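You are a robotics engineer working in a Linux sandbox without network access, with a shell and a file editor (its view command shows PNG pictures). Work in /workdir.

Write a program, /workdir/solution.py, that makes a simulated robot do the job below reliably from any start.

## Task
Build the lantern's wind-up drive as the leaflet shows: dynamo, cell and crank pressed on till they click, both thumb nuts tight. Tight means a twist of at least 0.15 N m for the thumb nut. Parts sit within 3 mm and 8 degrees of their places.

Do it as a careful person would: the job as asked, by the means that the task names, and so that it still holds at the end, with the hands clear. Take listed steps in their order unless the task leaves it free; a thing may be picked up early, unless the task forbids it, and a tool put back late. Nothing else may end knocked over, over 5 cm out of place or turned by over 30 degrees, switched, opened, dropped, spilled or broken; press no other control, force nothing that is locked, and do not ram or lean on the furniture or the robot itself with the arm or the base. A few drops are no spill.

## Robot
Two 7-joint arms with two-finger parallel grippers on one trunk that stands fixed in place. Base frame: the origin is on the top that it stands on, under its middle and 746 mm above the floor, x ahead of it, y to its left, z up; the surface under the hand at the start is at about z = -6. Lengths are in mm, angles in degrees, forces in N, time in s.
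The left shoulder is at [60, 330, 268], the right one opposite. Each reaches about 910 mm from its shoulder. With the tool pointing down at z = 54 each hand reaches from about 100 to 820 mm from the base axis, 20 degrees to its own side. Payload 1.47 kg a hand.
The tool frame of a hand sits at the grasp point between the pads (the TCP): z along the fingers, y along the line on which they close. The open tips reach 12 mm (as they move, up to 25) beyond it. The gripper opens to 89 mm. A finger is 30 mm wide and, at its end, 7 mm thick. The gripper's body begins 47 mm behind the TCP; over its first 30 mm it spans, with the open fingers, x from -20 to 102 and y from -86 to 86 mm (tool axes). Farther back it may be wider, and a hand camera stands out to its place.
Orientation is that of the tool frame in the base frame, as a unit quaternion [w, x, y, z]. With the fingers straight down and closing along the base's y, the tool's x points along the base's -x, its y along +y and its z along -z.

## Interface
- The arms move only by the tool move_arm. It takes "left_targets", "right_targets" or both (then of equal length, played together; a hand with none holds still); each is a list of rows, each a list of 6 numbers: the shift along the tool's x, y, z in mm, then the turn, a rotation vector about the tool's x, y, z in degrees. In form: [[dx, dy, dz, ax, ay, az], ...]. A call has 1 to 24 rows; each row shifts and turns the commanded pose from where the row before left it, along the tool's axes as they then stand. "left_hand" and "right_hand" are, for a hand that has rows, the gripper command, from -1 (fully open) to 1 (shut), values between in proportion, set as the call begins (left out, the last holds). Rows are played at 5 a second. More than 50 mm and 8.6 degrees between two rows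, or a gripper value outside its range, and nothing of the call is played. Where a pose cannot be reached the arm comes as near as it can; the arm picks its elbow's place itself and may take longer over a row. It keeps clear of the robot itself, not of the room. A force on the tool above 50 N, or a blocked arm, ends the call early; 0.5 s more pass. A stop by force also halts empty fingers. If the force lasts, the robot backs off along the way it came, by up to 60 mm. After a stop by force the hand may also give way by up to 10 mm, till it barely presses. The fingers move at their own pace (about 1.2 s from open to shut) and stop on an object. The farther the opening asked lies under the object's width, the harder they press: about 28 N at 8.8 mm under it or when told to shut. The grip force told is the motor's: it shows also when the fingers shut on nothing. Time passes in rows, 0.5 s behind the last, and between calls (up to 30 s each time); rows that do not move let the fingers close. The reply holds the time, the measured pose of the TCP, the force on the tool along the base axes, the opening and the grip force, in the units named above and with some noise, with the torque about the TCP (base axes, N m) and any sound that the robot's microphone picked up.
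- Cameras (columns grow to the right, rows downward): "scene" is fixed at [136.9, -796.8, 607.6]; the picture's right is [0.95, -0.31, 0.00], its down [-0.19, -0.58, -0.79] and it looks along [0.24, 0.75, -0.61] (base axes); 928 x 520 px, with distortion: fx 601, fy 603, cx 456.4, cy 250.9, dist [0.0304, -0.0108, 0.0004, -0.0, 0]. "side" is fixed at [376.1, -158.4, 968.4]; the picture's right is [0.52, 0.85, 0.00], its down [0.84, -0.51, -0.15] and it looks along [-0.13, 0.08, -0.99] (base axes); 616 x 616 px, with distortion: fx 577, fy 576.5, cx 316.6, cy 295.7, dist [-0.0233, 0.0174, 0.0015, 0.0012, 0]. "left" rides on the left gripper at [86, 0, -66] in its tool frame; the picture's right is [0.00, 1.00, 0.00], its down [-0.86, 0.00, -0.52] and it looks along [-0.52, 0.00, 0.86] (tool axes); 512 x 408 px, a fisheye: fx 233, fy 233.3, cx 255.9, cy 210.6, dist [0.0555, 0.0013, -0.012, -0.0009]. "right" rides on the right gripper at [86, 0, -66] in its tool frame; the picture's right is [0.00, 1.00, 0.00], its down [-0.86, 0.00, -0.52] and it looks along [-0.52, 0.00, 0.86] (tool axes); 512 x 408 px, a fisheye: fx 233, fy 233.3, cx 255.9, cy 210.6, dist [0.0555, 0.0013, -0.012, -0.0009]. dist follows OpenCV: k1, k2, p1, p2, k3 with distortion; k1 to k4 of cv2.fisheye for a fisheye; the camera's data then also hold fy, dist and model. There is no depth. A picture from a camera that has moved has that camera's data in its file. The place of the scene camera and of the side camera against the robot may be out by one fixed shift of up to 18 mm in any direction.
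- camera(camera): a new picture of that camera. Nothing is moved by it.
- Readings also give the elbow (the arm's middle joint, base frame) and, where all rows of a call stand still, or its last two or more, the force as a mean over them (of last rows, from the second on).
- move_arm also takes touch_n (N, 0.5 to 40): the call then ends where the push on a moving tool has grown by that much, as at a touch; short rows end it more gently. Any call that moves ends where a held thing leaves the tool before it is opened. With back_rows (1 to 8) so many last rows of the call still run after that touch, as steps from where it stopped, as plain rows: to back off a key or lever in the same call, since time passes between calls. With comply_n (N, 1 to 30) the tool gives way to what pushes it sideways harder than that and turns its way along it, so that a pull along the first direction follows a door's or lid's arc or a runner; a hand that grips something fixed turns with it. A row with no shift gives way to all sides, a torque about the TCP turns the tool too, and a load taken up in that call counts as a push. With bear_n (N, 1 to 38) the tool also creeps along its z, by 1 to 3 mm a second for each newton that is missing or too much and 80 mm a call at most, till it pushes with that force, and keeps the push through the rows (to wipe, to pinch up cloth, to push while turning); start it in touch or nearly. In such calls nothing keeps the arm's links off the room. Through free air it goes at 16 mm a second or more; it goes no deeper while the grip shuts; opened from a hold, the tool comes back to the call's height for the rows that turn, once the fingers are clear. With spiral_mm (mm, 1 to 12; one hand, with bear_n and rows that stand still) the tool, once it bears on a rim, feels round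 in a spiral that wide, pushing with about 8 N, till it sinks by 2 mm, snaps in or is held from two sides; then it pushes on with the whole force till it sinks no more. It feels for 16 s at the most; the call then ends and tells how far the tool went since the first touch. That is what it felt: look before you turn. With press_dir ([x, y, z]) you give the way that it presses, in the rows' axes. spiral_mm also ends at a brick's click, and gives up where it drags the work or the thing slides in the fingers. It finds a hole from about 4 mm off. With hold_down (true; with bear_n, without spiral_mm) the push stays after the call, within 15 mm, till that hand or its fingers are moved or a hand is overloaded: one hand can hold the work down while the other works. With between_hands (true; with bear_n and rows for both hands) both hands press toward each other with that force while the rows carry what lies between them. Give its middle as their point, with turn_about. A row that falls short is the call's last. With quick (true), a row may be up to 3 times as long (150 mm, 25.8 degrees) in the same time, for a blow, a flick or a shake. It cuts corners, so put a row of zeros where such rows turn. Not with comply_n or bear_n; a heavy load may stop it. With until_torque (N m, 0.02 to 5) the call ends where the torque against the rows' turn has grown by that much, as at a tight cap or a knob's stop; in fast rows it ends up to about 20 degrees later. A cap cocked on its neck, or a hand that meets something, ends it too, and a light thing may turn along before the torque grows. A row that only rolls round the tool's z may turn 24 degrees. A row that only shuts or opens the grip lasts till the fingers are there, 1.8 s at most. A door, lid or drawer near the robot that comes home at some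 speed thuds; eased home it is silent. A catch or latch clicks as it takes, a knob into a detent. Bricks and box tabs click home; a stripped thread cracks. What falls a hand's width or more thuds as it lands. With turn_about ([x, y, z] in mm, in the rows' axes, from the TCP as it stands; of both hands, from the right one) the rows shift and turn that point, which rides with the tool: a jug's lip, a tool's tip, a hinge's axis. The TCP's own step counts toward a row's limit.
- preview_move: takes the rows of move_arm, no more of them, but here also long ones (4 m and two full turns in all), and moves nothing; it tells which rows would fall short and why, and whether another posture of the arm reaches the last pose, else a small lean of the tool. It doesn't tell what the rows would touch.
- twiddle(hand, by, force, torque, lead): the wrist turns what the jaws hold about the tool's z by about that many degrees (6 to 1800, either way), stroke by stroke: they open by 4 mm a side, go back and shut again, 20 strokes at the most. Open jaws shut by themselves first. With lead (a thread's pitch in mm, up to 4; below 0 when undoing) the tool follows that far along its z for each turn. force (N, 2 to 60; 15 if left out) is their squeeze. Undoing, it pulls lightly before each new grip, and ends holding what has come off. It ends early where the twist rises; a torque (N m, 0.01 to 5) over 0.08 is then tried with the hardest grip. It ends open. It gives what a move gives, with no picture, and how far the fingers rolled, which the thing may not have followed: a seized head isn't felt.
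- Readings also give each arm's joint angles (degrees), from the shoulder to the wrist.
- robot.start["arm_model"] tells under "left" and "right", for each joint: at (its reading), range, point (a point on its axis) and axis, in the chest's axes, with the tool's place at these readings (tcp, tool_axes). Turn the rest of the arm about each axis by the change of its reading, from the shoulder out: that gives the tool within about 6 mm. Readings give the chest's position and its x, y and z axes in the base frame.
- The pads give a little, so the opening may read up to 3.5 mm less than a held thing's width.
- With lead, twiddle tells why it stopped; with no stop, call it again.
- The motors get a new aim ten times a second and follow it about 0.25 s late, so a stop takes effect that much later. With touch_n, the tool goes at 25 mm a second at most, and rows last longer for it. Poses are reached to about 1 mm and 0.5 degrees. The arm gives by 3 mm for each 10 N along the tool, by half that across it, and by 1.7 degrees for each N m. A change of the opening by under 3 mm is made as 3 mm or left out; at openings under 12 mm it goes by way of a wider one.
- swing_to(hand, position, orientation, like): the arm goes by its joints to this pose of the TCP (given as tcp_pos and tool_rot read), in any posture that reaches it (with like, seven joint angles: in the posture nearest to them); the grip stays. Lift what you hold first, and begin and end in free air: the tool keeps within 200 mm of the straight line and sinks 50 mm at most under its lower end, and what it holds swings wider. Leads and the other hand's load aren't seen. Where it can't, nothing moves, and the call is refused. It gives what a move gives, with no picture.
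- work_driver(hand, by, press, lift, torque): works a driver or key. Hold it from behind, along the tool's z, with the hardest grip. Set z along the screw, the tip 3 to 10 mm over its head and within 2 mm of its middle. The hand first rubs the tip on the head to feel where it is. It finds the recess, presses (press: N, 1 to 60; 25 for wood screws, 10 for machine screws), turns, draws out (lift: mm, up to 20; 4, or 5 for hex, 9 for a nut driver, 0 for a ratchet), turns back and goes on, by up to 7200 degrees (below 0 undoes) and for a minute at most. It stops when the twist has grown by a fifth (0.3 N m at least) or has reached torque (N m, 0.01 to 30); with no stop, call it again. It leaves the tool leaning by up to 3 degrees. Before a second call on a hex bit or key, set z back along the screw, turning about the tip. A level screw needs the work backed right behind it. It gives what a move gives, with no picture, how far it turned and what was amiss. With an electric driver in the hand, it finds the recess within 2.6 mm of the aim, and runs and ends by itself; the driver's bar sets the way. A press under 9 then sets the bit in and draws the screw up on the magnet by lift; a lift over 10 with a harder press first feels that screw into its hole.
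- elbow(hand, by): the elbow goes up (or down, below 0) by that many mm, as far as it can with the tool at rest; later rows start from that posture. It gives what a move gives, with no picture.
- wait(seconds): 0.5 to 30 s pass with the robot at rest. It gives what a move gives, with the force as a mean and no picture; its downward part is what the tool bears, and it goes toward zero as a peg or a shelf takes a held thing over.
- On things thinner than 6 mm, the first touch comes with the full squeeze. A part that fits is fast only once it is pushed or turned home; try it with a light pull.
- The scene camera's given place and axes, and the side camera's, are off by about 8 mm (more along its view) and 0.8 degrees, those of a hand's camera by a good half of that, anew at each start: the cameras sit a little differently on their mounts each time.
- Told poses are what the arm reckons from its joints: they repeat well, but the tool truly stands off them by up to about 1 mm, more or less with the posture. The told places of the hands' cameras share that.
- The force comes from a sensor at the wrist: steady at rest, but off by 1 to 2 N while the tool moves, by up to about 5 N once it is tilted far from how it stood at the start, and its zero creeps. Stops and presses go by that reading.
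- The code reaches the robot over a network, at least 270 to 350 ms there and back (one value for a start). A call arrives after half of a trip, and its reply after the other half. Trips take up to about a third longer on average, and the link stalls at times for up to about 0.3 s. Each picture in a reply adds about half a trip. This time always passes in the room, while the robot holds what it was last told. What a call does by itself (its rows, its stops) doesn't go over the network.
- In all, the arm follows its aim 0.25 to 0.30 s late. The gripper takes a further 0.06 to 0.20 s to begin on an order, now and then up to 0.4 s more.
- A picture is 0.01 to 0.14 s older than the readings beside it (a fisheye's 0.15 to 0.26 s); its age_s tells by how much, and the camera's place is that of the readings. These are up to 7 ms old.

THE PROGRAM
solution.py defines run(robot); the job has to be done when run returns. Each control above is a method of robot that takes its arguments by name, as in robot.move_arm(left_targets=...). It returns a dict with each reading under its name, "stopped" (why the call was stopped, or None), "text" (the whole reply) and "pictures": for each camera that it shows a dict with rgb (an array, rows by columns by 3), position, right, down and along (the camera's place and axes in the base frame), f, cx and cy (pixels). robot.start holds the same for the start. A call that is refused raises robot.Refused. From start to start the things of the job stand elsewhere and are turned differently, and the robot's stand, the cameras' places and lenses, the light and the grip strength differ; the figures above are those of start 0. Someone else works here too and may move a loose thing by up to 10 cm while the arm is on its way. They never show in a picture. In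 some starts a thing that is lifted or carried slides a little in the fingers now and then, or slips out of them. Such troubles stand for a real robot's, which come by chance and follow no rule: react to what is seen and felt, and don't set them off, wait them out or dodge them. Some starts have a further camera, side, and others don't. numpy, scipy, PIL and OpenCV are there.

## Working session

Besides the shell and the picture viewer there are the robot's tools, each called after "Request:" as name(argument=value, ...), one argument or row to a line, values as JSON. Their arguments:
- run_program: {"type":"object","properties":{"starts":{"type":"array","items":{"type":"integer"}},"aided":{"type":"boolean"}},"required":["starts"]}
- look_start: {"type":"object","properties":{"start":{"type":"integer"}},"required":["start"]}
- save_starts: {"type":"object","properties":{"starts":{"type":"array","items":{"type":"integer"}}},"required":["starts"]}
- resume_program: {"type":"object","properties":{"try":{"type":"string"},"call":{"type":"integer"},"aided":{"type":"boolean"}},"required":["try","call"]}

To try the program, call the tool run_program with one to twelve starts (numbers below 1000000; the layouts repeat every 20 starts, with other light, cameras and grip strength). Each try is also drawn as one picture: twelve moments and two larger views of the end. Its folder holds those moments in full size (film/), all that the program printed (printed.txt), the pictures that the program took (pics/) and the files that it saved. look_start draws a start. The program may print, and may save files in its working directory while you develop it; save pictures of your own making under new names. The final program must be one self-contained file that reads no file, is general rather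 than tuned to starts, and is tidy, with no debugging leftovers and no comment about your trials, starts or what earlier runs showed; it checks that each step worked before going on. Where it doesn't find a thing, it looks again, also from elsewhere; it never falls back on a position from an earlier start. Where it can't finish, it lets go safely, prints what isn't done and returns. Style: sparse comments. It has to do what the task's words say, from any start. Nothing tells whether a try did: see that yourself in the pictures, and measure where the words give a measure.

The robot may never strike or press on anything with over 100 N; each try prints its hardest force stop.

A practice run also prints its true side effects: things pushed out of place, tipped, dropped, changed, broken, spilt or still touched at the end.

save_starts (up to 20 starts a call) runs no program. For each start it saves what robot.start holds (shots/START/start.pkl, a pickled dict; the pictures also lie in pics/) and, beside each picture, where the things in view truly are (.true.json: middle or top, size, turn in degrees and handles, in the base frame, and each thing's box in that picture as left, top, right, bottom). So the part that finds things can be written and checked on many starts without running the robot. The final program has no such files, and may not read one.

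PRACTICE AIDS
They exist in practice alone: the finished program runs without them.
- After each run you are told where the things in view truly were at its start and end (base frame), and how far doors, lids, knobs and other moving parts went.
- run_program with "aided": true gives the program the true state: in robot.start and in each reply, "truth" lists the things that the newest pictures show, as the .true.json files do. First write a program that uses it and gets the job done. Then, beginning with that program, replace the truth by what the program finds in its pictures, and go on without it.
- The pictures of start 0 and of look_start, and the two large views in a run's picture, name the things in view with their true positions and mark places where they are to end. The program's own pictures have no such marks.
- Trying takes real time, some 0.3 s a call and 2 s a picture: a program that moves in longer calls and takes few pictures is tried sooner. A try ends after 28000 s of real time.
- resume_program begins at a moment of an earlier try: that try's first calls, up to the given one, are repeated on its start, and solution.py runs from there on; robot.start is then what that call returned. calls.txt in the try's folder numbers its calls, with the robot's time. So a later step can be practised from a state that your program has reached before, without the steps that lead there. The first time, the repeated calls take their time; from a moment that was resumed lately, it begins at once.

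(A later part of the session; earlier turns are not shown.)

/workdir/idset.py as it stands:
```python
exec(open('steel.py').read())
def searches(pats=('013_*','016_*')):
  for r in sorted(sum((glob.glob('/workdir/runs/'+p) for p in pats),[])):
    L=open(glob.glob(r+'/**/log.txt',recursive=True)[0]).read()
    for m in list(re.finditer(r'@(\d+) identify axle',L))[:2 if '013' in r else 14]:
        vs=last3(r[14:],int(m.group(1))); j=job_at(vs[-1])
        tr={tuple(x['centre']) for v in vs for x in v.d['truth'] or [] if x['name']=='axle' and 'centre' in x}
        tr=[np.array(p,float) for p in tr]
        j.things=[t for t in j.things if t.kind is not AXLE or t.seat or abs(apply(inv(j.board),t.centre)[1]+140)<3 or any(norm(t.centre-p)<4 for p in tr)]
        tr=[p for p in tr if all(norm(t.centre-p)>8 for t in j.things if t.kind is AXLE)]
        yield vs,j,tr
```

Request:
run_program(
  starts=[404,405,406,407,408,409,410,411,412,413,414,415],
)

```text
start 404: the program ran to its end; ended at 1647 s after 707 calls; force stops 0; side effects: none; picture: runs/021_start404/film.png
truly, at the start (base frame, mm): axle middle [221.0, 181.0, 36.0], turned -86.0 degrees; axle middle [224.0, 136.0, 36.0], turned -86.0 degrees; axle middle [227.0, 91.0, 36.0], turned -86.0 degrees; yellow gear middle [449.0, 141.0, 12.0], turned -13.0 degrees; blue gear middle [237.0, 253.0, 3.0], turned 9.0 degrees; white gear middle [260.0, -232.0, 22.0], turned -28.0 degrees; top plate middle [238.0, -59.0, 17.0], turned -86.0 degrees; dynamo middle [153.0, 104.0, 14.0], turned 36.0 degrees; storage cell middle [178.0, 36.0, 12.0], turned 93.0 degrees; thumb nut middle [314.0, -310.0, -1.0], turned -122.0 degrees; thumb nut middle [464.0, -121.0, 8.0], turned 40.0 degrees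; lantern crank middle [456.0, -296.0, 4.0], turned 18.0 degrees; leaflet middle [604.0, -8.0, 136.0], turned -86.0 degrees; lantern drive frame middle [376.0, -24.0, 41.0], turned -86.0 degrees; project board middle [441.0, -20.0, 8.0], turned -86.0 degrees
truly, at the end (base frame, mm): axle middle [378.0, -67.0, 42.0], turned -147.0 degrees; axle middle [376.0, -34.0, 42.0], turned -131.0 degrees; axle middle [375.0, -1.0, 42.0], turned -86.0 degrees; yellow gear middle [375.0, -2.0, 42.0], turned 66.0 degrees; blue gear middle [377.0, -34.0, 52.0], turned -2.0 degrees; white gear middle [379.0, -67.0, 72.0], turned -30.0 degrees; top plate middle [376.0, -24.0, 67.0], turned -87.0 degrees; dynamo middle [373.0, 31.0, 25.0], turned 142.0 degrees; storage cell middle [338.0, 34.0, 26.0], turned -10.0 degrees; thumb nut middle [371.0, 66.0, 75.0], turned -124.0 degrees; thumb nut middle [381.0, -114.0, 75.0], turned 67.0 degrees; lantern crank middle [380.0, -85.0, 98.0], turned -86.0 degrees
Trying again: the white gear is not where it was
Trying again: the crank does not sit in its place
Done: the drive is built, its three press fits have clicked and both nuts are tight.

start 405: the program ran to its end; ended at 2072 s after 870 calls; force stops 0; side effects: none; picture: runs/021_start405/film.png
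truly, at the start (base frame, mm): axle middle [234.0, 104.0, 36.0], turned -93.0 degrees; axle middle [231.0, 59.0, 36.0], turned -93.0 degrees; axle middle [229.0, 14.0, 36.0], turned -93.0 degrees; yellow gear middle [364.0, 94.0, 12.0], turned 74.0 degrees; blue gear middle [236.0, 168.0, 8.0], turned -35.0 degrees; white gear middle [420.0, -278.0, 22.0], turned 13.0 degrees; top plate middle [220.0, -136.0, 17.0], turned -93.0 degrees; dynamo middle [191.0, 63.0, 19.0], turned -177.0 degrees; storage cell middle [360.0, 170.0, 3.0], turned 76.0 degrees; thumb nut middle [167.0, -110.0, 8.0], turned 49.0 degrees; thumb nut middle [254.0, -394.0, -1.0], turned -113.0 degrees; lantern crank middle [334.0, -268.0, 11.0], turned -80.0 degrees; leaflet middle [590.0, -131.0, 135.0], turned -93.0 degrees; project board middle [426.0, -122.0, 8.0], turned -93.0 degrees; lantern drive frame middle [362.0, -119.0, 41.0], turned -93.0 degrees
truly, at the end (base frame, mm): axle middle [355.0, -161.0, 42.0], turned -155.0 degrees; axle middle [359.0, -128.0, 42.0], turned -48.0 degrees; axle middle [362.0, -96.0, 42.0], turned -141.0 degrees; yellow gear middle [362.0, -96.0, 42.0], turned 99.0 degrees; blue gear middle [359.0, -128.0, 52.0], turned -42.0 degrees; white gear middle [355.0, -161.0, 72.0], turned 6.0 degrees; top plate middle [359.0, -119.0, 67.0], turned -97.0 degrees; dynamo middle [366.0, -64.0, 25.0], turned -123.0 degrees; storage cell middle [333.0, -55.0, 26.0], turned 135.0 degrees; thumb nut middle [370.0, -29.0, 75.0], turned 155.0 degrees; thumb nut middle [350.0, -208.0, 75.0], turned -84.0 degrees; lantern crank middle [353.0, -179.0, 97.0], turned -96.0 degrees
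Trying again: something is in the way at the thumb nut
Trying again: a thumb nut is not tight
Trying again: the crank is not where it was
Trying again: the left arm fell short
Done: the drive is built, its three press fits have clicked and both nuts are tight.

start 406: the program ran to its end; ended at 1639 s after 680 calls; force stops 0; side effects: none; picture: runs/021_start406/film.png
truly, at the start (base frame, mm): axle middle [266.0, 167.0, 37.0], turned -89.0 degrees; axle middle [267.0, 122.0, 37.0], turned -89.0 degrees; axle middle [267.0, 77.0, 37.0], turned -89.0 degrees; yellow gear middle [388.0, 216.0, 13.0], turned -37.0 degrees; blue gear middle [492.0, 114.0, 14.0], turned 103.0 degrees; white gear middle [327.0, -334.0, 19.0], turned 172.0 degrees; top plate middle [268.0, -73.0, 19.0], turned -89.0 degrees; dynamo middle [504.0, 28.0, 20.0], turned -147.0 degrees; storage cell middle [312.0, -99.0, 13.0], turned 109.0 degrees; thumb nut middle [428.0, -216.0, 10.0], turned 156.0 degrees; thumb nut middle [272.0, -246.0, 10.0], turned 85.0 degrees; lantern crank middle [204.0, -215.0, 9.0], turned 155.0 degrees; lantern drive frame middle [408.0, -47.0, 43.0], turned -89.0 degrees; project board middle [473.0, -47.0, 10.0], turned -89.0 degrees; leaflet middle [637.0, -45.0, 137.0], turned -89.0 degrees
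truly, at the end (base frame, mm): axle middle [409.0, -92.0, 43.0], turned -42.0 degrees; axle middle [409.0, -59.0, 43.0], turned -91.0 degrees; axle middle [409.0, -27.0, 43.0], turned -60.0 degrees; yellow gear middle [409.0, -27.0, 44.0], turned -53.0 degrees; blue gear middle [409.0, -60.0, 54.0], turned 178.0 degrees; white gear middle [410.0, -93.0, 73.0], turned 171.0 degrees; top plate middle [410.0, -50.0, 69.0], turned -89.0 degrees; dynamo middle [409.0, 6.0, 27.0], turned 153.0 degrees; storage cell middle [375.0, 11.0, 28.0], turned -33.0 degrees; thumb nut middle [409.0, -139.0, 77.0], turned 162.0 degrees; thumb nut middle [409.0, 41.0, 77.0], turned 153.0 degrees; lantern crank middle [410.0, -110.0, 99.0], turned -89.0 degrees
Done: the drive is built, its three press fits have clicked and both nuts are tight.

start 407: the program ran to its end; ended at 1575 s after 660 calls; force stops 0; side effects: none; picture: runs/021_start407/film.png
truly, at the start (base frame, mm): axle middle [245.0, 107.0, 35.0], turned -94.0 degrees; axle middle [241.0, 62.0, 35.0], turned -94.0 degrees; axle middle [238.0, 17.0, 35.0], turned -94.0 degrees; yellow gear middle [446.0, 99.0, 12.0], turned 174.0 degrees; blue gear middle [309.0, 97.0, 12.0], turned 179.0 degrees; white gear middle [302.0, -386.0, 19.0], turned 23.0 degrees; top plate middle [226.0, -132.0, 17.0], turned -94.0 degrees; dynamo middle [457.0, -84.0, 18.0], turned 110.0 degrees; storage cell middle [393.0, 158.0, 2.0], turned 39.0 degrees; thumb nut middle [290.0, -31.0, 8.0], turned 174.0 degrees; thumb nut middle [456.0, -157.0, 8.0], turned 90.0 degrees; lantern crank middle [197.0, -290.0, 11.0], turned -104.0 degrees; leaflet middle [595.0, -136.0, 135.0], turned -94.0 degrees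; project board middle [432.0, -124.0, 8.0], turned -94.0 degrees; lantern drive frame middle [367.0, -118.0, 41.0], turned -94.0 degrees
truly, at the end (base frame, mm): axle middle [358.0, -159.0, 41.0], turned -74.0 degrees; axle middle [362.0, -126.0, 41.0], turned -97.0 degrees; axle middle [365.0, -94.0, 41.0], turned -97.0 degrees; yellow gear middle [365.0, -94.0, 42.0], turned 165.0 degrees; blue gear middle [361.0, -126.0, 52.0], turned 160.0 degrees; white gear middle [358.0, -159.0, 71.0], turned 20.0 degrees; top plate middle [362.0, -117.0, 67.0], turned -97.0 degrees; dynamo middle [369.0, -62.0, 25.0], turned 128.0 degrees; storage cell middle [336.0, -53.0, 26.0], turned 47.0 degrees; thumb nut middle [373.0, -27.0, 75.0], turned 96.0 degrees; thumb nut middle [353.0, -206.0, 75.0], turned 107.0 degrees; lantern crank middle [355.0, -176.0, 97.0], turned -99.0 degrees
Trying again: the dynamo slipped out
Done: the drive is built, its three press fits have clicked and both nuts are tight.

start 408: the program did not end by itself; ended at 132 s after 76 calls; force stops 0; side effects: none; picture: runs/021_start408/film.png
truly, at the start (base frame, mm): axle middle [274.0, 240.0, 38.0], turned -94.0 degrees; axle middle [271.0, 195.0, 38.0], turned -94.0 degrees; axle middle [267.0, 150.0, 38.0], turned -94.0 degrees; yellow gear middle [475.0, 277.0, 13.0], turned -161.0 degrees; blue gear middle [486.0, -18.0, 15.0], turned 95.0 degrees; white gear middle [469.0, -209.0, 24.0], turned 57.0 degrees; top plate middle [257.0, 1.0, 20.0], turned -94.0 degrees; dynamo middle [415.0, 290.0, 16.0], turned -86.0 degrees; storage cell middle [317.0, 98.0, 14.0], turned 66.0 degrees; thumb nut middle [301.0, -37.0, 11.0], turned 16.0 degrees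; thumb nut middle [219.0, 50.0, 11.0], turned -15.0 degrees; lantern crank middle [337.0, -148.0, 14.0], turned 37.0 degrees; leaflet middle [626.0, 0.0, 138.0], turned -94.0 degrees; lantern drive frame middle [398.0, 16.0, 44.0], turned -94.0 degrees; project board middle [463.0, 11.0, 11.0], turned -94.0 degrees
truly, at the end (base frame, mm): axle middle [274.0, 240.0, 38.0], turned -94.0 degrees; axle middle [271.0, 195.0, 38.0], turned -94.0 degrees; axle middle [267.0, 150.0, 38.0], turned -94.0 degrees; yellow gear middle [475.0, 277.0, 13.0], turned -161.0 degrees; blue gear middle [486.0, -18.0, 15.0], turned 95.0 degrees; white gear middle [469.0, -209.0, 24.0], turned 57.0 degrees; top plate middle [257.0, 1.0, 20.0], turned -94.0 degrees; dynamo middle [415.0, 290.0, 16.0], turned -86.0 degrees; storage cell middle [318.0, 99.0, 14.0], turned 56.0 degrees; thumb nut middle [301.0, -37.0, 11.0], turned 16.0 degrees; thumb nut middle [219.0, 50.0, 11.0], turned -15.0 degrees; lantern crank middle [337.0, -148.0, 14.0], turned 37.0 degrees; lantern drive frame middle [398.0, 16.0, 44.0], turned -94.0 degrees; project board middle [463.0, 11.0, 11.0], turned -94.0 degrees; leaflet middle [626.0, 0.0, 138.0], turned -94.0 degrees

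start 409: the program ran to its end; ended at 1766 s after 736 calls; force stops 0; side effects: none; picture: runs/021_start409/film.png
truly, at the start (base frame, mm): axle middle [205.0, 138.0, 35.0], turned -84.0 degrees; axle middle [210.0, 93.0, 35.0], turned -84.0 degrees; axle middle [215.0, 49.0, 35.0], turned -84.0 degrees; yellow gear middle [152.0, 94.0, 12.0], turned 2.0 degrees; blue gear middle [284.0, 199.0, 10.0], turned -116.0 degrees; white gear middle [253.0, -343.0, 19.0], turned 6.0 degrees; top plate middle [231.0, -100.0, 17.0], turned -84.0 degrees; dynamo middle [276.0, -2.0, 18.0], turned 126.0 degrees; storage cell middle [189.0, -106.0, 11.0], turned 69.0 degrees; thumb nut middle [472.0, -163.0, 8.0], turned 164.0 degrees; thumb nut middle [456.0, -337.0, -1.0], turned 53.0 degrees; lantern crank middle [393.0, -293.0, 11.0], turned -14.0 degrees; lantern drive frame middle [367.0, -60.0, 40.0], turned -84.0 degrees; leaflet middle [595.0, -35.0, 135.0], turned -84.0 degrees; project board middle [432.0, -53.0, 8.0], turned -84.0 degrees
truly, at the end (base frame, mm): axle middle [370.0, -104.0, 41.0], turned -24.0 degrees; axle middle [367.0, -72.0, 41.0], turned -38.0 degrees; axle middle [364.0, -39.0, 41.0], turned -129.0 degrees; yellow gear middle [364.0, -39.0, 42.0], turned 38.0 degrees; blue gear middle [367.0, -72.0, 52.0], turned -109.0 degrees; white gear middle [371.0, -105.0, 71.0], turned 11.0 degrees; top plate middle [366.0, -62.0, 67.0], turned -84.0 degrees; dynamo middle [361.0, -7.0, 24.0], turned 57.0 degrees; storage cell middle [327.0, -5.0, 26.0], turned 18.0 degrees; thumb nut middle [358.0, 28.0, 75.0], turned -1.0 degrees; thumb nut middle [375.0, -151.0, 75.0], turned 50.0 degrees; lantern crank middle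 [372.0, -122.0, 97.0], turned -84.0 degrees
Trying again: the crank is not where it was
Trying again: the crank does not sit in its place
Done: the drive is built, its three press fits have clicked and both nuts are tight.

start 410: the program ran to its end; ended at 1957 s after 880 calls; force stops 0; side effects: none; picture: runs/021_start410/film.png
truly, at the start (base frame, mm): axle middle [226.0, 296.0, 34.0], turned -84.0 degrees; axle middle [230.0, 252.0, 34.0], turned -84.0 degrees; axle middle [235.0, 207.0, 34.0], turned -84.0 degrees; yellow gear middle [351.0, 374.0, 7.0], turned -148.0 degrees; blue gear middle [481.0, 373.0, 9.0], turned -149.0 degrees; white gear middle [239.0, -114.0, 20.0], turned 169.0 degrees; top plate middle [249.0, 57.0, 16.0], turned -84.0 degrees; dynamo middle [271.0, 331.0, 17.0], turned -19.0 degrees; storage cell middle [189.0, 134.0, 10.0], turned 133.0 degrees; thumb nut middle [458.0, 212.0, 7.0], turned -140.0 degrees; thumb nut middle [372.0, -188.0, -2.0], turned -21.0 degrees; lantern crank middle [492.0, -144.0, 10.0], turned 46.0 degrees; leaflet middle [614.0, 119.0, 134.0], turned -84.0 degrees; lantern drive frame middle [386.0, 96.0, 40.0], turned -84.0 degrees; project board middle [451.0, 103.0, 7.0], turned -84.0 degrees
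truly, at the end (base frame, mm): axle middle [391.0, 53.0, 40.0], turned -143.0 degrees; axle middle [386.0, 86.0, 40.0], turned -84.0 degrees; axle middle [382.0, 118.0, 40.0], turned -53.0 degrees; yellow gear middle [383.0, 118.0, 41.0], turned -122.0 degrees; blue gear middle [387.0, 86.0, 51.0], turned -155.0 degrees; white gear middle [391.0, 53.0, 70.0], turned 129.0 degrees; top plate middle [386.0, 96.0, 66.0], turned -83.0 degrees; dynamo middle [378.0, 150.0, 24.0], turned -42.0 degrees; storage cell middle [344.0, 151.0, 25.0], turned 40.0 degrees; thumb nut middle [397.0, 6.0, 74.0], turned -139.0 degrees; thumb nut middle [374.0, 185.0, 74.0], turned -31.0 degrees; lantern crank middle [393.0, 36.0, 96.0], turned -83.0 degrees
Trying again: the yellow gear slipped out
Trying again: something is in the way at the crank
Done: the drive is built, its three press fits have clicked and both nuts are tight.

start 411: the program ran to its end; ended at 1694 s after 685 calls; force stops 0; side effects: none; picture: runs/021_start411/film.png
truly, at the start (base frame, mm): axle middle [219.0, 219.0, 38.0], turned -90.0 degrees; axle middle [219.0, 174.0, 38.0], turned -90.0 degrees; axle middle [220.0, 129.0, 38.0], turned -90.0 degrees; yellow gear middle [349.0, 191.0, 14.0], turned -169.0 degrees; blue gear middle [340.0, 289.0, 10.0], turned 3.0 degrees; white gear middle [337.0, -210.0, 24.0], turned 38.0 degrees; top plate middle [221.0, -21.0, 19.0], turned -90.0 degrees; dynamo middle [264.0, 109.0, 21.0], turned 76.0 degrees; storage cell middle [445.0, -147.0, 14.0], turned 139.0 degrees; thumb nut middle [195.0, -150.0, 10.0], turned 78.0 degrees; thumb nut middle [219.0, -194.0, 10.0], turned 54.0 degrees; lantern crank middle [168.0,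 67.0, 14.0], turned 66.0 degrees; leaflet middle [589.0, 7.0, 137.0], turned -90.0 degrees; lantern drive frame middle [360.0, 6.0, 43.0], turned -90.0 degrees; project board middle [425.0, 6.0, 10.0], turned -90.0 degrees
truly, at the end (base frame, mm): axle middle [360.0, -35.0, 44.0], turned -150.0 degrees; axle middle [360.0, -2.0, 44.0], turned -148.0 degrees; axle middle [360.0, 30.0, 44.0], turned -60.0 degrees; yellow gear middle [360.0, 31.0, 44.0], turned -139.0 degrees; blue gear middle [360.0, -3.0, 54.0], turned 3.0 degrees; white gear middle [360.0, -35.0, 74.0], turned 35.0 degrees; top plate middle [360.0, 8.0, 69.0], turned -89.0 degrees; dynamo middle [360.0, 63.0, 27.0], turned 152.0 degrees; storage cell middle [326.0, 68.0, 28.0], turned -48.0 degrees; thumb nut middle [359.0, 98.0, 77.0], turned 148.0 degrees; thumb nut middle [361.0, -82.0, 77.0], turned 14.0 degrees; lantern crank middle [361.0, -53.0, 99.0], turned -87.0 degrees
Trying again: the crank is not where it was
Done: the drive is built, its three press fits have clicked and both nuts are tight.

start 412: the program ran to its end; ended at 1578 s after 675 calls; force stops 0; side effects: none; picture: runs/021_start412/film.png
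truly, at the start (base frame, mm): axle middle [239.0, 163.0, 35.0], turned -93.0 degrees; axle middle [236.0, 118.0, 35.0], turned -93.0 degrees; axle middle [233.0, 73.0, 35.0], turned -93.0 degrees; yellow gear middle [166.0, 63.0, 10.0], turned -43.0 degrees; blue gear middle [191.0, 168.0, 12.0], turned -20.0 degrees; white gear middle [192.0, -254.0, 21.0], turned -146.0 degrees; top plate middle [224.0, -77.0, 17.0], turned -93.0 degrees; dynamo middle [427.0, 215.0, 9.0], turned -55.0 degrees; storage cell middle [335.0, 286.0, 2.0], turned 75.0 degrees; thumb nut middle [266.0, -97.0, 8.0], turned 72.0 degrees; thumb nut middle [457.0, -205.0, 8.0], turned -9.0 degrees; lantern crank middle [165.0, -168.0, 11.0], turned 62.0 degrees; leaflet middle [594.0, -74.0, 135.0], turned -93.0 degrees; lantern drive frame middle [366.0, -60.0, 40.0], turned -93.0 degrees; project board middle [430.0, -64.0, 8.0], turned -93.0 degrees
truly, at the end (base frame, mm): axle middle [361.0, -105.0, 41.0], turned -149.0 degrees; axle middle [363.0, -72.0, 41.0], turned -147.0 degrees; axle middle [366.0, -40.0, 41.0], turned -48.0 degrees; yellow gear middle [366.0, -40.0, 41.0], turned 57.0 degrees; blue gear middle [364.0, -72.0, 51.0], turned -55.0 degrees; white gear middle [360.0, -105.0, 71.0], turned 121.0 degrees; top plate middle [364.0, -62.0, 66.0], turned -95.0 degrees; dynamo middle [369.0, -7.0, 24.0], turned -106.0 degrees; storage cell middle [336.0, 1.0, 25.0], turned -43.0 degrees; thumb nut middle [356.0, -152.0, 74.0], turned 46.0 degrees; thumb nut middle [372.0, 27.0, 74.0], turned -66.0 degrees; lantern crank middle [358.0, -123.0, 97.0], turned -95.0 degrees
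Trying again: the thumb nut has moved
Trying again: the thumb nut is not where it was
Done: the drive is built, its three press fits have clicked and both nuts are tight.

start 413: the program ran to its end; ended at 2322 s after 1099 calls; force stops 0; side effects: none; picture: runs/021_start413/film.png
truly, at the start (base frame, mm): axle middle [191.0, 310.0, 39.0], turned -84.0 degrees; axle middle [196.0, 265.0, 39.0], turned -84.0 degrees; axle middle [201.0, 220.0, 39.0], turned -84.0 degrees; yellow gear middle [414.0, 328.0, 15.0], turned 39.0 degrees; blue gear middle [233.0, 338.0, 15.0], turned 85.0 degrees; white gear middle [373.0, -157.0, 23.0], turned -2.0 degrees; top plate middle [218.0, 71.0, 20.0], turned -84.0 degrees; dynamo middle [169.0, 51.0, 22.0], turned -29.0 degrees; storage cell middle [450.0, 112.0, 15.0], turned 103.0 degrees; thumb nut middle [164.0, 109.0, 11.0], turned -144.0 degrees; thumb nut middle [459.0, -55.0, 11.0], turned -1.0 degrees; lantern crank middle [468.0, -177.0, 5.0], turned -11.0 degrees; leaflet middle [581.0, 136.0, 138.0], turned -84.0 degrees; lantern drive frame middle [354.0, 111.0, 44.0], turned -84.0 degrees; project board middle [419.0, 119.0, 11.0], turned -84.0 degrees
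truly, at the end (base frame, mm): axle middle [350.0, 103.0, 45.0], turned -115.0 degrees; axle middle [347.0, 136.0, 45.0], turned -55.0 degrees; yellow gear middle [347.0, 136.0, 45.0], turned -2.0 degrees; blue gear middle [350.0, 103.0, 55.0], turned -39.0 degrees; white gear middle [353.0, 70.0, 75.0], turned -13.0 degrees; top plate middle [350.0, 113.0, 70.0], turned -86.0 degrees; dynamo middle [345.0, 168.0, 28.0], turned 35.0 degrees; storage cell middle [310.0, 170.0, 29.0], turned 166.0 degrees; thumb nut middle [357.0, 24.0, 78.0], turned -157.0 degrees; thumb nut middle [342.0, 203.0, 78.0], turned 103.0 degrees; lantern crank middle [355.0, 53.0, 100.0], turned -86.0 degrees
Trying again: the blue gear does not find its place
Done: the drive is built, its three press fits have clicked and both nuts are tight.

start 414: the program ran to its end; ended at 2186 s after 946 calls; force stops 0; side effects: none; picture: runs/021_start414/film.png
truly, at the start (base frame, mm): axle middle [178.0, 226.0, 37.0], turned -97.0 degrees; axle middle [172.0, 181.0, 37.0], turned -97.0 degrees; axle middle [167.0, 136.0, 37.0], turned -97.0 degrees; yellow gear middle [289.0, 266.0, 12.0], turned -153.0 degrees; blue gear middle [375.0, 197.0, 14.0], turned 10.0 degrees; white gear middle [256.0, -271.0, 21.0], turned 42.0 degrees; top plate middle [149.0, -12.0, 19.0], turned -97.0 degrees; dynamo middle [85.0, 182.0, 9.0], turned 88.0 degrees; storage cell middle [447.0, 261.0, 4.0], turned 21.0 degrees; thumb nut middle [76.0, -70.0, 7.0], turned 70.0 degrees; thumb nut middle [182.0, -154.0, 10.0], turned -167.0 degrees; lantern crank middle [218.0, 153.0, 13.0], turned 141.0 degrees; leaflet middle [518.0, -32.0, 137.0], turned -97.0 degrees; project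 board middle [356.0, -12.0, 10.0], turned -97.0 degrees; lantern drive frame middle [291.0, -4.0, 43.0], turned -97.0 degrees
truly, at the end (base frame, mm): axle middle [286.0, -35.0, 43.0], turned -159.0 degrees; axle middle [291.0, -2.0, 43.0], turned -130.0 degrees; axle middle [296.0, 30.0, 43.0], turned -99.0 degrees; yellow gear middle [296.0, 30.0, 44.0], turned -162.0 degrees; blue gear middle [291.0, -2.0, 54.0], turned 48.0 degrees; white gear middle [286.0, -35.0, 73.0], turned 50.0 degrees; top plate middle [293.0, 7.0, 69.0], turned -99.0 degrees; dynamo middle [301.0, 62.0, 27.0], turned 60.0 degrees; storage cell middle [268.0, 72.0, 28.0], turned 45.0 degrees; thumb nut middle [306.0, 97.0, 77.0], turned 156.0 degrees; thumb nut middle [279.0, -81.0, 77.0], turned 86.0 degrees; lantern crank middle [283.0, -53.0, 99.0], turned -100.0 degrees
Trying again: the crank is not where it was
Done: the drive is built, its three press fits have clicked and both nuts are tight.

start 415: the program ran to its end; ended at 1642 s after 715 calls; force stops 0; side effects: none; picture: runs/021_start415/film.png
truly, at the start (base frame, mm): axle middle [218.0, 201.0, 40.0], turned -94.0 degrees; axle middle [215.0, 156.0, 40.0], turned -94.0 degrees; axle middle [211.0, 111.0, 40.0], turned -94.0 degrees; yellow gear middle [333.0, 227.0, 16.0], turned 133.0 degrees; blue gear middle [471.0, 224.0, 16.0], turned 116.0 degrees; white gear middle [126.0, -124.0, 24.0], turned 22.0 degrees; top plate middle [200.0, -38.0, 21.0], turned -94.0 degrees; dynamo middle [431.0, 3.0, 23.0], turned -98.0 degrees; storage cell middle [170.0, 211.0, 16.0], turned 72.0 degrees; thumb nut middle [424.0, -98.0, 12.0], turned -32.0 degrees; thumb nut middle [247.0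, -130.0, 12.0], turned -1.0 degrees; lantern crank middle [128.0, -51.0, 10.0], turned -61.0 degrees; leaflet middle [570.0, -41.0, 139.0], turned -94.0 degrees; lantern drive frame middle [342.0, -24.0, 45.0], turned -94.0 degrees; project board middle [407.0, -29.0, 12.0], turned -94.0 degrees
truly, at the end (base frame, mm): axle middle [332.0, -72.0, 46.0], turned -157.0 degrees; axle middle [336.0, -39.0, 46.0], turned -100.0 degrees; axle middle [340.0, -7.0, 46.0], turned -83.0 degrees; yellow gear middle [340.0, -7.0, 46.0], turned 79.0 degrees; blue gear middle [336.0, -39.0, 56.0], turned 18.0 degrees; white gear middle [332.0, -72.0, 75.0], turned 70.0 degrees; top plate middle [337.0, -30.0, 71.0], turned -97.0 degrees; dynamo middle [344.0, 25.0, 29.0], turned -174.0 degrees; storage cell middle [311.0, 34.0, 30.0], turned 30.0 degrees; thumb nut middle [326.0, -119.0, 79.0], turned 26.0 degrees; thumb nut middle [348.0, 60.0, 79.0], turned 59.0 degrees; lantern crank middle [330.0, -90.0, 101.0], turned -98.0 degrees
Done: the drive is built, its three press fits have clicked and both nuts are tight.
```

```bash
cd /workdir; ls -la runs/021_start408 runs/021_start408/pics | head -70; cat runs/021_start408/printed.txt; tail -25 runs/021_start408/calls.txt | cut -c1-260
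```

```text
runs/021_start408:
total 1568
drwxr-xr-x   4 agent agent    4096 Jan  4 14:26 .
drwxr-xr-x 129 agent agent    4096 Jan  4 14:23 ..
-rw-r--r--   1 agent agent    1487 Jan  1  1970 calls.txt
drwxr-xr-x   2 agent agent    4096 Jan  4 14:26 film
-rw-r--r--   1 agent agent 1475189 Jan  1  1970 film.png
drwxr-xr-x   2 agent agent    4096 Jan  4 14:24 pics
-rw-r--r--   1 agent agent       0 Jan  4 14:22 printed.txt
-rw-r--r--   1 agent agent  105832 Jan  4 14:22 solution.py

runs/021_start408/pics:
total 6868
drwxr-xr-x 2 agent agent   4096 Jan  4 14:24 .
drwxr-xr-x 4 agent agent   4096 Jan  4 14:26 ..
-rw-r--r-- 1 agent agent    268 Jan  1  1970 000_left.json
-rw-r--r-- 1 agent agent 283450 Jan  1  1970 000_left.png
-rw-r--r-- 1 agent agent    268 Jan  1  1970 000_right.json
-rw-r--r-- 1 agent agent 279555 Jan  1  1970 000_right.png
-rw-r--r-- 1 agent agent    271 Jan  1  1970 000_scene.json
-rw-r--r-- 1 agent agent 686920 Jan  1  1970 000_scene.png
-rw-r--r-- 1 agent agent    269 Jan  1  1970 000_side.json
-rw-r--r-- 1 agent agent 595367 Jan  1  1970 000_side.png
-rw-r--r-- 1 agent agent    269 Jan  1  1970 008_left.json
-rw-r--r-- 1 agent agent 286426 Jan  1  1970 008_left.png
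-rw-r--r-- 1 agent agent    271 Jan  1  1970 011_left.json
-rw-r--r-- 1 agent agent 285390 Jan  1  1970 011_left.png
-rw-r--r-- 1 agent agent    267 Jan  1  1970 015_left.json
-rw-r--r-- 1 agent agent 277078 Jan  1  1970 015_left.png
-rw-r--r-- 1 agent agent    269 Jan  1  1970 019_left.json
-rw-r--r-- 1 agent agent 281903 Jan  1  1970 019_left.png
-rw-r--r-- 1 agent agent    273 Jan  1  1970 022_left.json
-rw-r--r-- 1 agent agent 285371 Jan  1  1970 022_left.png
-rw-r--r-- 1 agent agent    271 Jan  1  1970 026_left.json
-rw-r--r-- 1 agent agent 284588 Jan  1  1970 026_left.png
-rw-r--r-- 1 agent agent    272 Jan  1  1970 030_left.json
-rw-r--r-- 1 agent agent 274069 Jan  1  1970 030_left.png
-rw-r--r-- 1 agent agent    272 Jan  1  1970 033_left.json
-rw-r--r-- 1 agent agent 273984 Jan  1  1970 033_left.png
-rw-r--r-- 1 agent agent    270 Jan  1  1970 038_left.json
-rw-r--r-- 1 agent agent 286818 Jan  1  1970 038_left.png
-rw-r--r-- 1 agent agent    271 Jan  1  1970 057_right.json
-rw-r--r-- 1 agent agent 282152 Jan  1  1970 057_right.png
-rw-r--r-- 1 agent agent    271 Jan  1  1970 060_right.json
-rw-r--r-- 1 agent agent 279297 Jan  1  1970 060_right.png
-rw-r--r-- 1 agent agent    270 Jan  1  1970 064_right.json
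-rw-r--r-- 1 agent agent 271621 Jan  1  1970 064_right.png
-rw-r--r-- 1 agent agent    272 Jan  1  1970 068_right.json
-rw-r--r-- 1 agent agent 281308 Jan  1  1970 068_right.png
-rw-r--r-- 1 agent agent    270 Jan  1  1970 071_right.json
-rw-r--r-- 1 agent agent 282152 Jan  1  1970 071_right.png
-rw-r--r-- 1 agent agent    272 Jan  1  1970 075_right.json
-rw-r--r-- 1 agent agent 289366 Jan  1  1970 075_right.png
-rw-r--r-- 1 agent agent    274 Jan  1  1970 079_right.json
-rw-r--r-- 1 agent agent 275076 Jan  1  1970 079_right.png
-rw-r--r-- 1 agent agent    273 Jan  1  1970 082_right.json
-rw-r--r-- 1 agent agent 273853 Jan  1  1970 082_right.png
-rw-r--r-- 1 agent agent    270 Jan  1  1970 086_right.json
-rw-r--r-- 1 agent agent 280827 Jan  1  1970 086_right.png
52 87.8 s preview_move
53 92.3 s move_arm
54 92.6 s camera
55 93.2 s preview_move
56 96.3 s move_arm
57 96.7 s camera
58 98.3 s preview_move
59 100.6 s move_arm
60 100.9 s camera
61 101.6 s preview_move
62 103.7 s move_arm
63 104.0 s camera
64 104.7 s preview_move
65 108.6 s move_arm
66 109.0 s camera
67 109.6 s preview_move
68 111.9 s move_arm
69 112.3 s camera
70 114.8 s move_arm
71 115.3 s preview_move
72 119.8 s move_arm
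73 124.3 s move_arm
74 128.9 s move_arm
75 130.2 s wait
76 131.9 s move_arm
```

View /workdir/runs/021_start408/film.png

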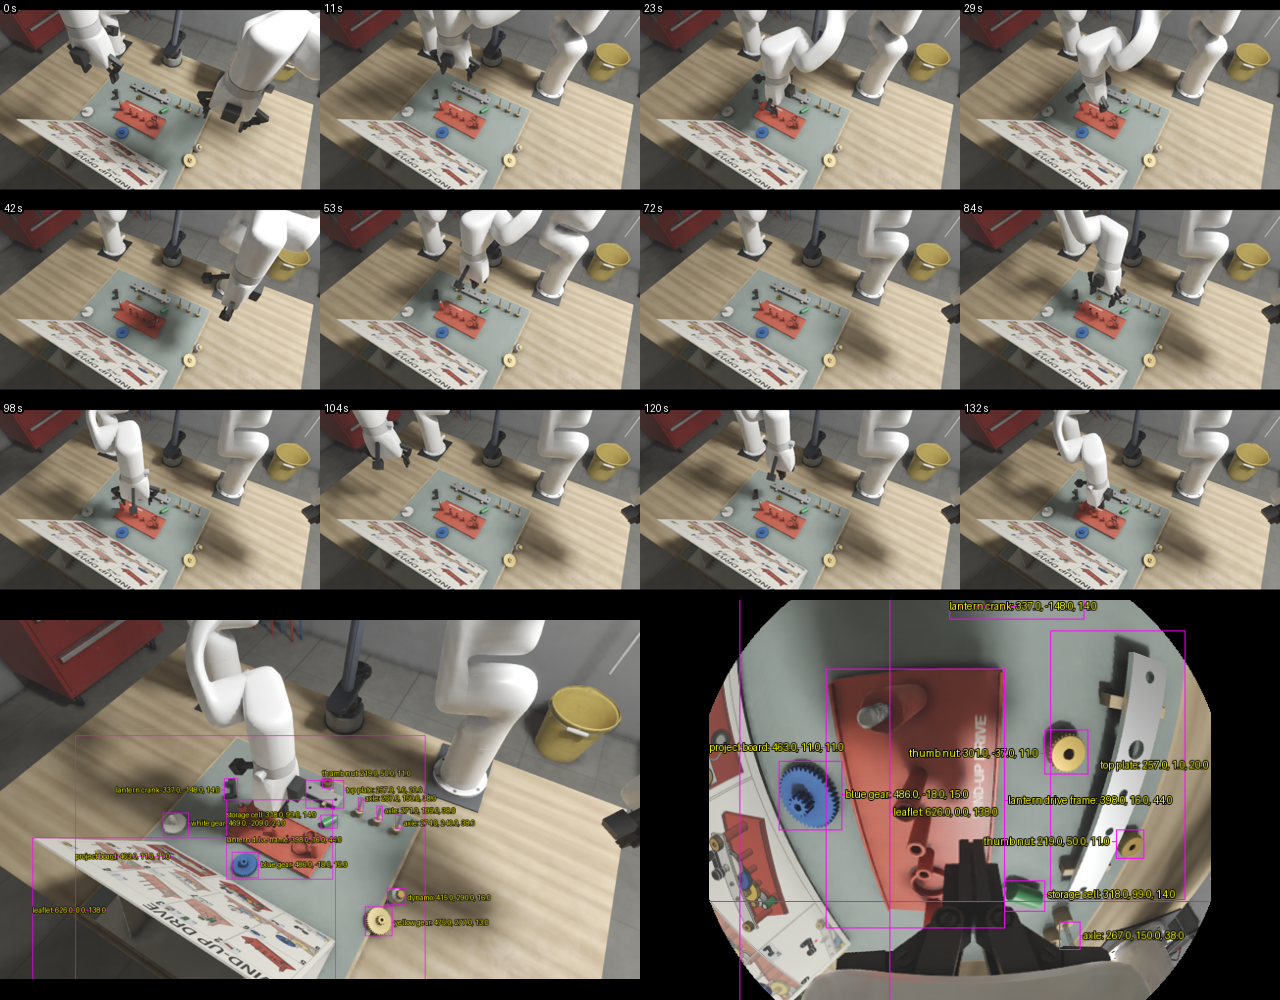

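View /workdir/runs/021_start413/film.png

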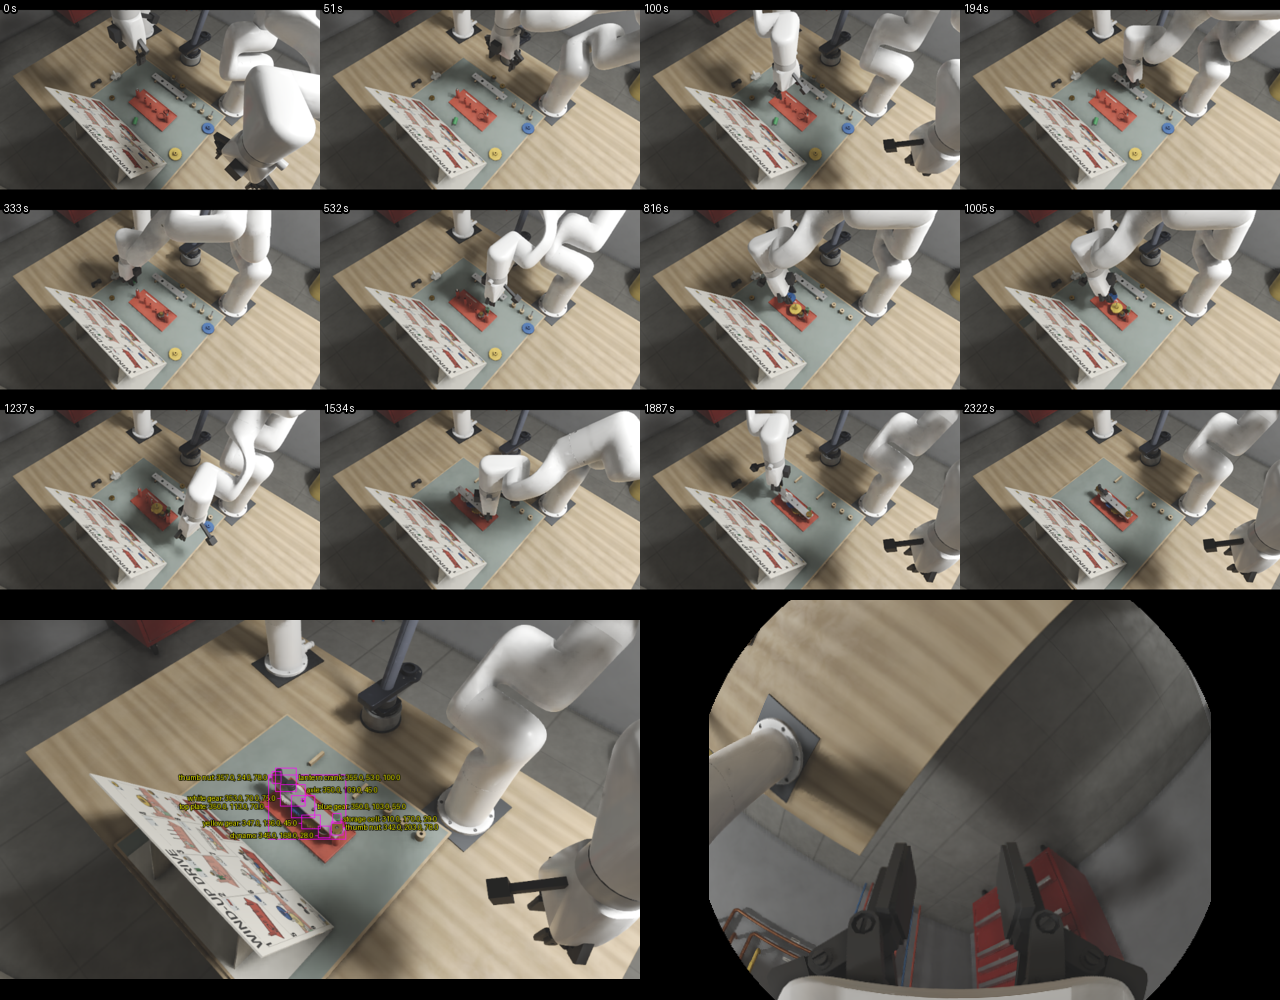

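```bash
cd /workdir && free -m; nproc; cat /sys/fs/cgroup/memory.max /sys/fs/cgroup/memory.peak /sys/fs/cgroup/memory.events 2>/dev/null; dmesg 2>/dev/null | tail; ulimit -a | head -20; cat dev.py; cat idtest.py; cat runs/021_start408/pics/008_left.json; ls -la --time-style=full-iso runs/021_start408 | head
```

```text
               total        used        free      shared  buff/cache   available
Mem:            3984         379        3365          13         491        3605
Swap:              0           0           0
2
real-time non-blocking time  (microseconds, -R) unlimited
core file size              (blocks, -c) 0
data seg size               (kbytes, -d) unlimited
scheduling priority                 (-e) 0
file size                   (blocks, -f) unlimited
pending signals                     (-i) 15873
max locked memory           (kbytes, -l) 8192
max memory size             (kbytes, -m) unlimited
open files                          (-n) 20000
pipe size                (512 bytes, -p) 8
POSIX message queues         (bytes, -q) 819200
real-time priority                  (-r) 0
stack size                  (kbytes, -s) 8192
cpu time                   (seconds, -t) unlimited
max user processes                  (-u) 15873
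virtual memory              (kbytes, -v) unlimited
file locks                          (-x) unlimited
import pickle,glob,time,sys,os
for _f in sorted(glob.glob('/workdir/src/[a-z]_*.py')):
    exec(compile(open(_f).read(),_f,'exec'))
from vis import save,tile,look_at
RUNS=['005_start0','005_start2','005_start14','006_start4','006_start9','006_start13','006_start17','006_start18','006_start19']
def tool_of(r,h):
    T=shift(r[h+'_tcp_pos']); T[:3,:3]=Rot.from_quat(np.roll(r[h+'_tool_rot'],-1)).as_matrix(); return T
def load(run):
    cams={};out=[]
    for f in sorted(glob.glob(f'/workdir/runs/{run}/snap*.pkl')):
        d=pickle.load(open(f,'rb')); p,r=d[:2]; w=os.path.basename(f)[:-4].split('_'); h='left' if 'left' in w else 'right'
        cams.setdefault(h,Camera(p))
        v=View(p,cams[h],tool_of(r,h),r[h+'_opening']); v.hand=h; v.tag=w[-1]; v.n=int(w[0][4:]); v.pic=p; v.r=r
        v.truth,v.c=d[2:] if len(d)>2 else (None,None)
        out.append(v)
    return out
def overlay(v,shape,T,px=300,solids=(),zoom=1.25,step=1.5):
    P,_=shape.edges(apply(inv(T),v.eye),step); al=v.project(apply(T,P))
    _,uv,_=v.outline(shape,T,step,solids)
    c=(al.min(0)+al.max(0))/2; k=px/(np.ptp(al,axis=0).max()*zoom)
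    A=np.array([[-k,0,px/2+k*c[0]],[0,-k,px/2+k*c[1]]]);im=cv2.warpAffine((255*(np.clip(v.img,0,255)/255)**0.75).astype(np.uint8),A,(px,px),flags=cv2.INTER_CUBIC)
    for q in uv@A[:,:2].T+A[:,2]:
        q=np.round(q).astype(int)
        if px>=300: cv2.circle(im,tuple(q),1,(0,255,255),-1)
        elif 0<=q.min() and q.max()<px: im[q[1],q[0]]=(0,255,255)
    return im
np.set_printoptions(precision=2,suppress=True,linewidth=170)
def loadcal(run):
    vs=load(run); cf=f'/tmp/cal_{run}.pkl'
    if not os.path.exists(cf):
        o={}
        for h in HANDS:
            sv=[v for v in vs if v.hand==h and v.tag=='survey']; fv=[v for v in vs if v.hand==h and v.tag=='frame']
            F=calibrate(sv+fv,fit_frame(sv[1],next(spot_frame(sv[1])),reaches=(8,6,4,3,2,1.5),lift=10)); o[h]=(F,sv[0].camera.fix)
        pickle.dump(o,open(cf,'wb'))
    o=pickle.load(open(cf,'rb'))
    for v in vs: v.F,v.camera.fix=o[v.hand]
    for h in HANDS:
        v=[v for v in vs if v.hand==h][1]; balance(v,v.F)
    return vs
TAGS=dict(yellow=YELLOW,blue=BLUE,white=WHITE,dynamo=DYNAMO,cell=CELL,nut=NUT,crank=CRANK)
def groups(tags=TAGS,runs=RUNS):
    for r in runs:
        vs=[v for v in loadcal(r) if not (r=='005_start14' and v.n>=32)]
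        for k,g in itertools.groupby([v for v in vs if v.tag in tags],lambda v:(v.tag,tuple(v.c))):
            yield r,k[0],list(g)
class Fake:
    Refused=Exception
    def __init__(s,n): s.start=pickle.load(open(f'/workdir/shots/{n}/start.pkl','rb'))
    def note(s,*a): print('##',*[np.round(x,2) if isinstance(x,(float,np.ndarray)) else x for x in a])
KINDS={k.name:k for k in (YELLOW,BLUE,WHITE,DYNAMO,CELL,NUT,CRANK,AXLE,PLATE)}
def kept(pat,by=''):
    for f in sorted(glob.glob(f'/workdir/runs/{pat}.pkl')):
        d=pickle.load(open(f,'rb'))
        if by not in d['by']: continue
        c=Camera(d['pic']); c.fix=d['fix']; c.board_tint=d['tint']
        v=View(d['pic'],c,d['tool'],d['opening']); v.d=d; v.f=f[14:-4]
        yield v
def put(arm,T,q=None,op=None):
    q=arm.chain.posture(T) if q is None else arm.chain.solve(T,q)
    arm.readings.update({arm.name+'_tcp_pos':T[:3,3],arm.name+'_tool_rot':np.roll(Rot.from_matrix(T[:3,:3]).as_quat(),1),arm.name+'_joint angles':q}); arm.aim=T
    if op is not None: arm.readings[arm.name+'_opening']=op
def job_at(v):
    j=Job(Fake(int(v.f.split('start')[1].split('/')[0])%20)); d=v.d
    j.frame,j.board=d['frame'],d['board']; j.levels={h:j.board[2,3] for h in HANDS}
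    for k,T,s in d['things']:
        t=Thing(KINDS[k],T); t.seat=None if s is None else SEATS[s]; j.things.append(t)
    put(j.arms[d['hand']],d['tool'],op=d['opening'])
    return j
TN={'storage cell':'cell','lantern crank':'crank'}
def truth_at(run,n):
    """last known true centres up to call n"""
    out={}
    for f in sorted(glob.glob(f'/workdir/runs/{run}/k*.pkl')):
        if int(f[-8:-4])>n: break
        tr=pickle.load(open(f,'rb'))['truth'] or []
        for name in {t['name'] for t in tr}:
            new=[np.array(t['centre'],float) for t in tr if t['name']==name and 'centre' in t]
            k=TN.get(name,name); out[k]=new+(out.get(k,[])[:4] if k in('thumb nut','axle') else [])
    return out
def topmap(j,t,px=240,half=100):
    sp=j.space(t); im=np.full((px,px,3),255,np.uint8); c=t.centre
    g=np.stack(np.meshgrid(np.linspace(-half,half,px),np.linspace(half,-half,px),[0]),-1)[:,:,0]@j.frame[:3,:3].T+[c[0],c[1],j.board[2,3]+50]
    h=50-sp.falls(g.reshape(-1,3)).reshape(px,px); im[h>1]=(255,170,170); im[h<-1]=(200,200,200)
    for P,col in ((sp.points,None),(apply(t.pose,t.kind.points),(0,160,0))):
        q=((P-c)@j.frame[:3,:3])[:,:2]*[1,-1]*px/2/half+px/2
        for p,z in zip(q.round().astype(int),P[:,2]):
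            if 0<=p.min() and p.max()<px: im[p[1],p[0]]=col or (0,0,min(255,int(4*max(z,0))))
    return im
def last3(run,n,k=3):
    fs=[f for f in sorted(glob.glob(f'/workdir/runs/{run}/k*.pkl')) if int(f[-8:-4])<=n]
    return [next(kept(f[14:-4])) for f in fs[-k:]]
def crop(v,p,px=200,k=1.6,text=''):
    c=v.project(np.array(p,float)); A=np.array([[k,0,px/2-k*c[0]],[0,k,px/2-k*c[1]]]); im=cv2.warpAffine(v.d['pic']['rgb'],A,(px,px),flags=cv2.INTER_CUBIC)
    cv2.circle(im,(px//2,px//2),2,(255,0,255)); cv2.putText(im,text or v.f[9:],(3,12),0,0.4,(255,255,0)); return im
def sheet(cols,f='/tmp/a.png'):
    from PIL import Image
    Image.fromarray(np.hstack([np.vstack(c) for c in cols])).save(f)
exec(open('idset.py').read())
for i,(vs,j,tr) in enumerate(searches(sys.argv[2:] or ('013_*','016_*'))):
        if i%2!=int(sys.argv[1]): continue
        o=[]; j.last_seen[AXLE]=np.mean([v.eye-v.pose[:3,2]*v.eye[2]/v.pose[2,2]*.5 for v in vs],0) if not tr else tr[0]*[1,1,0]+[15,10,80]
        for sc,T in j.candidates(vs,AXLE):
            e=min([norm(p-apply(T,AXLE.middle)) for p in tr]+[99])
            o.append(('%s%.2f%s '%('S' if abs(T[2,2])>.84 else '',sc,'*' if e<4 else '(%d)'%e if e<25 else '')).replace('0.','') if sc>0.17 or e<4 else '')
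        print(vs[-1].f[1:3]+':'+vs[-1].f[9:].replace('k0',''),len(tr),''.join(o),end='| ',flush=True)
{"position": [271.9, -4.2, 328.9], "right": [-0.1019, 0.9948, 0.0044], "down": [0.8516, 0.085, 0.5173], "along": [0.5142, 0.0565, -0.8558], "f": 233.0, "cx": 255.9, "cy": 210.6, "fy": 233.3, "dist": [0.0555, 0.0013, -0.012, -0.0009], "model": "fisheye", "age_s": 0.177}total 1568
drwxr-xr-x   4 agent agent    4096 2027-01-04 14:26:01.023761295 +0000 .
drwxr-xr-x 129 agent agent    4096 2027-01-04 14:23:23.543753767 +0000 ..
-rw-r--r--   1 agent agent    1487 1970-01-01 00:00:00.000000000 +0000 calls.txt
drwxr-xr-x   2 agent agent    4096 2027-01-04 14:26:00.739761282 +0000 film
-rw-r--r--   1 agent agent 1475189 1970-01-01 00:00:00.000000000 +0000 film.png
drwxr-xr-x   2 agent agent    4096 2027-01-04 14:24:24.422322270 +0000 pics
-rw-r--r--   1 agent agent       0 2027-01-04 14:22:40.654013453 +0000 printed.txt
-rw-r--r--   1 agent agent  105832 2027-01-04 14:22:40.341395568 +0000 solution.py
```

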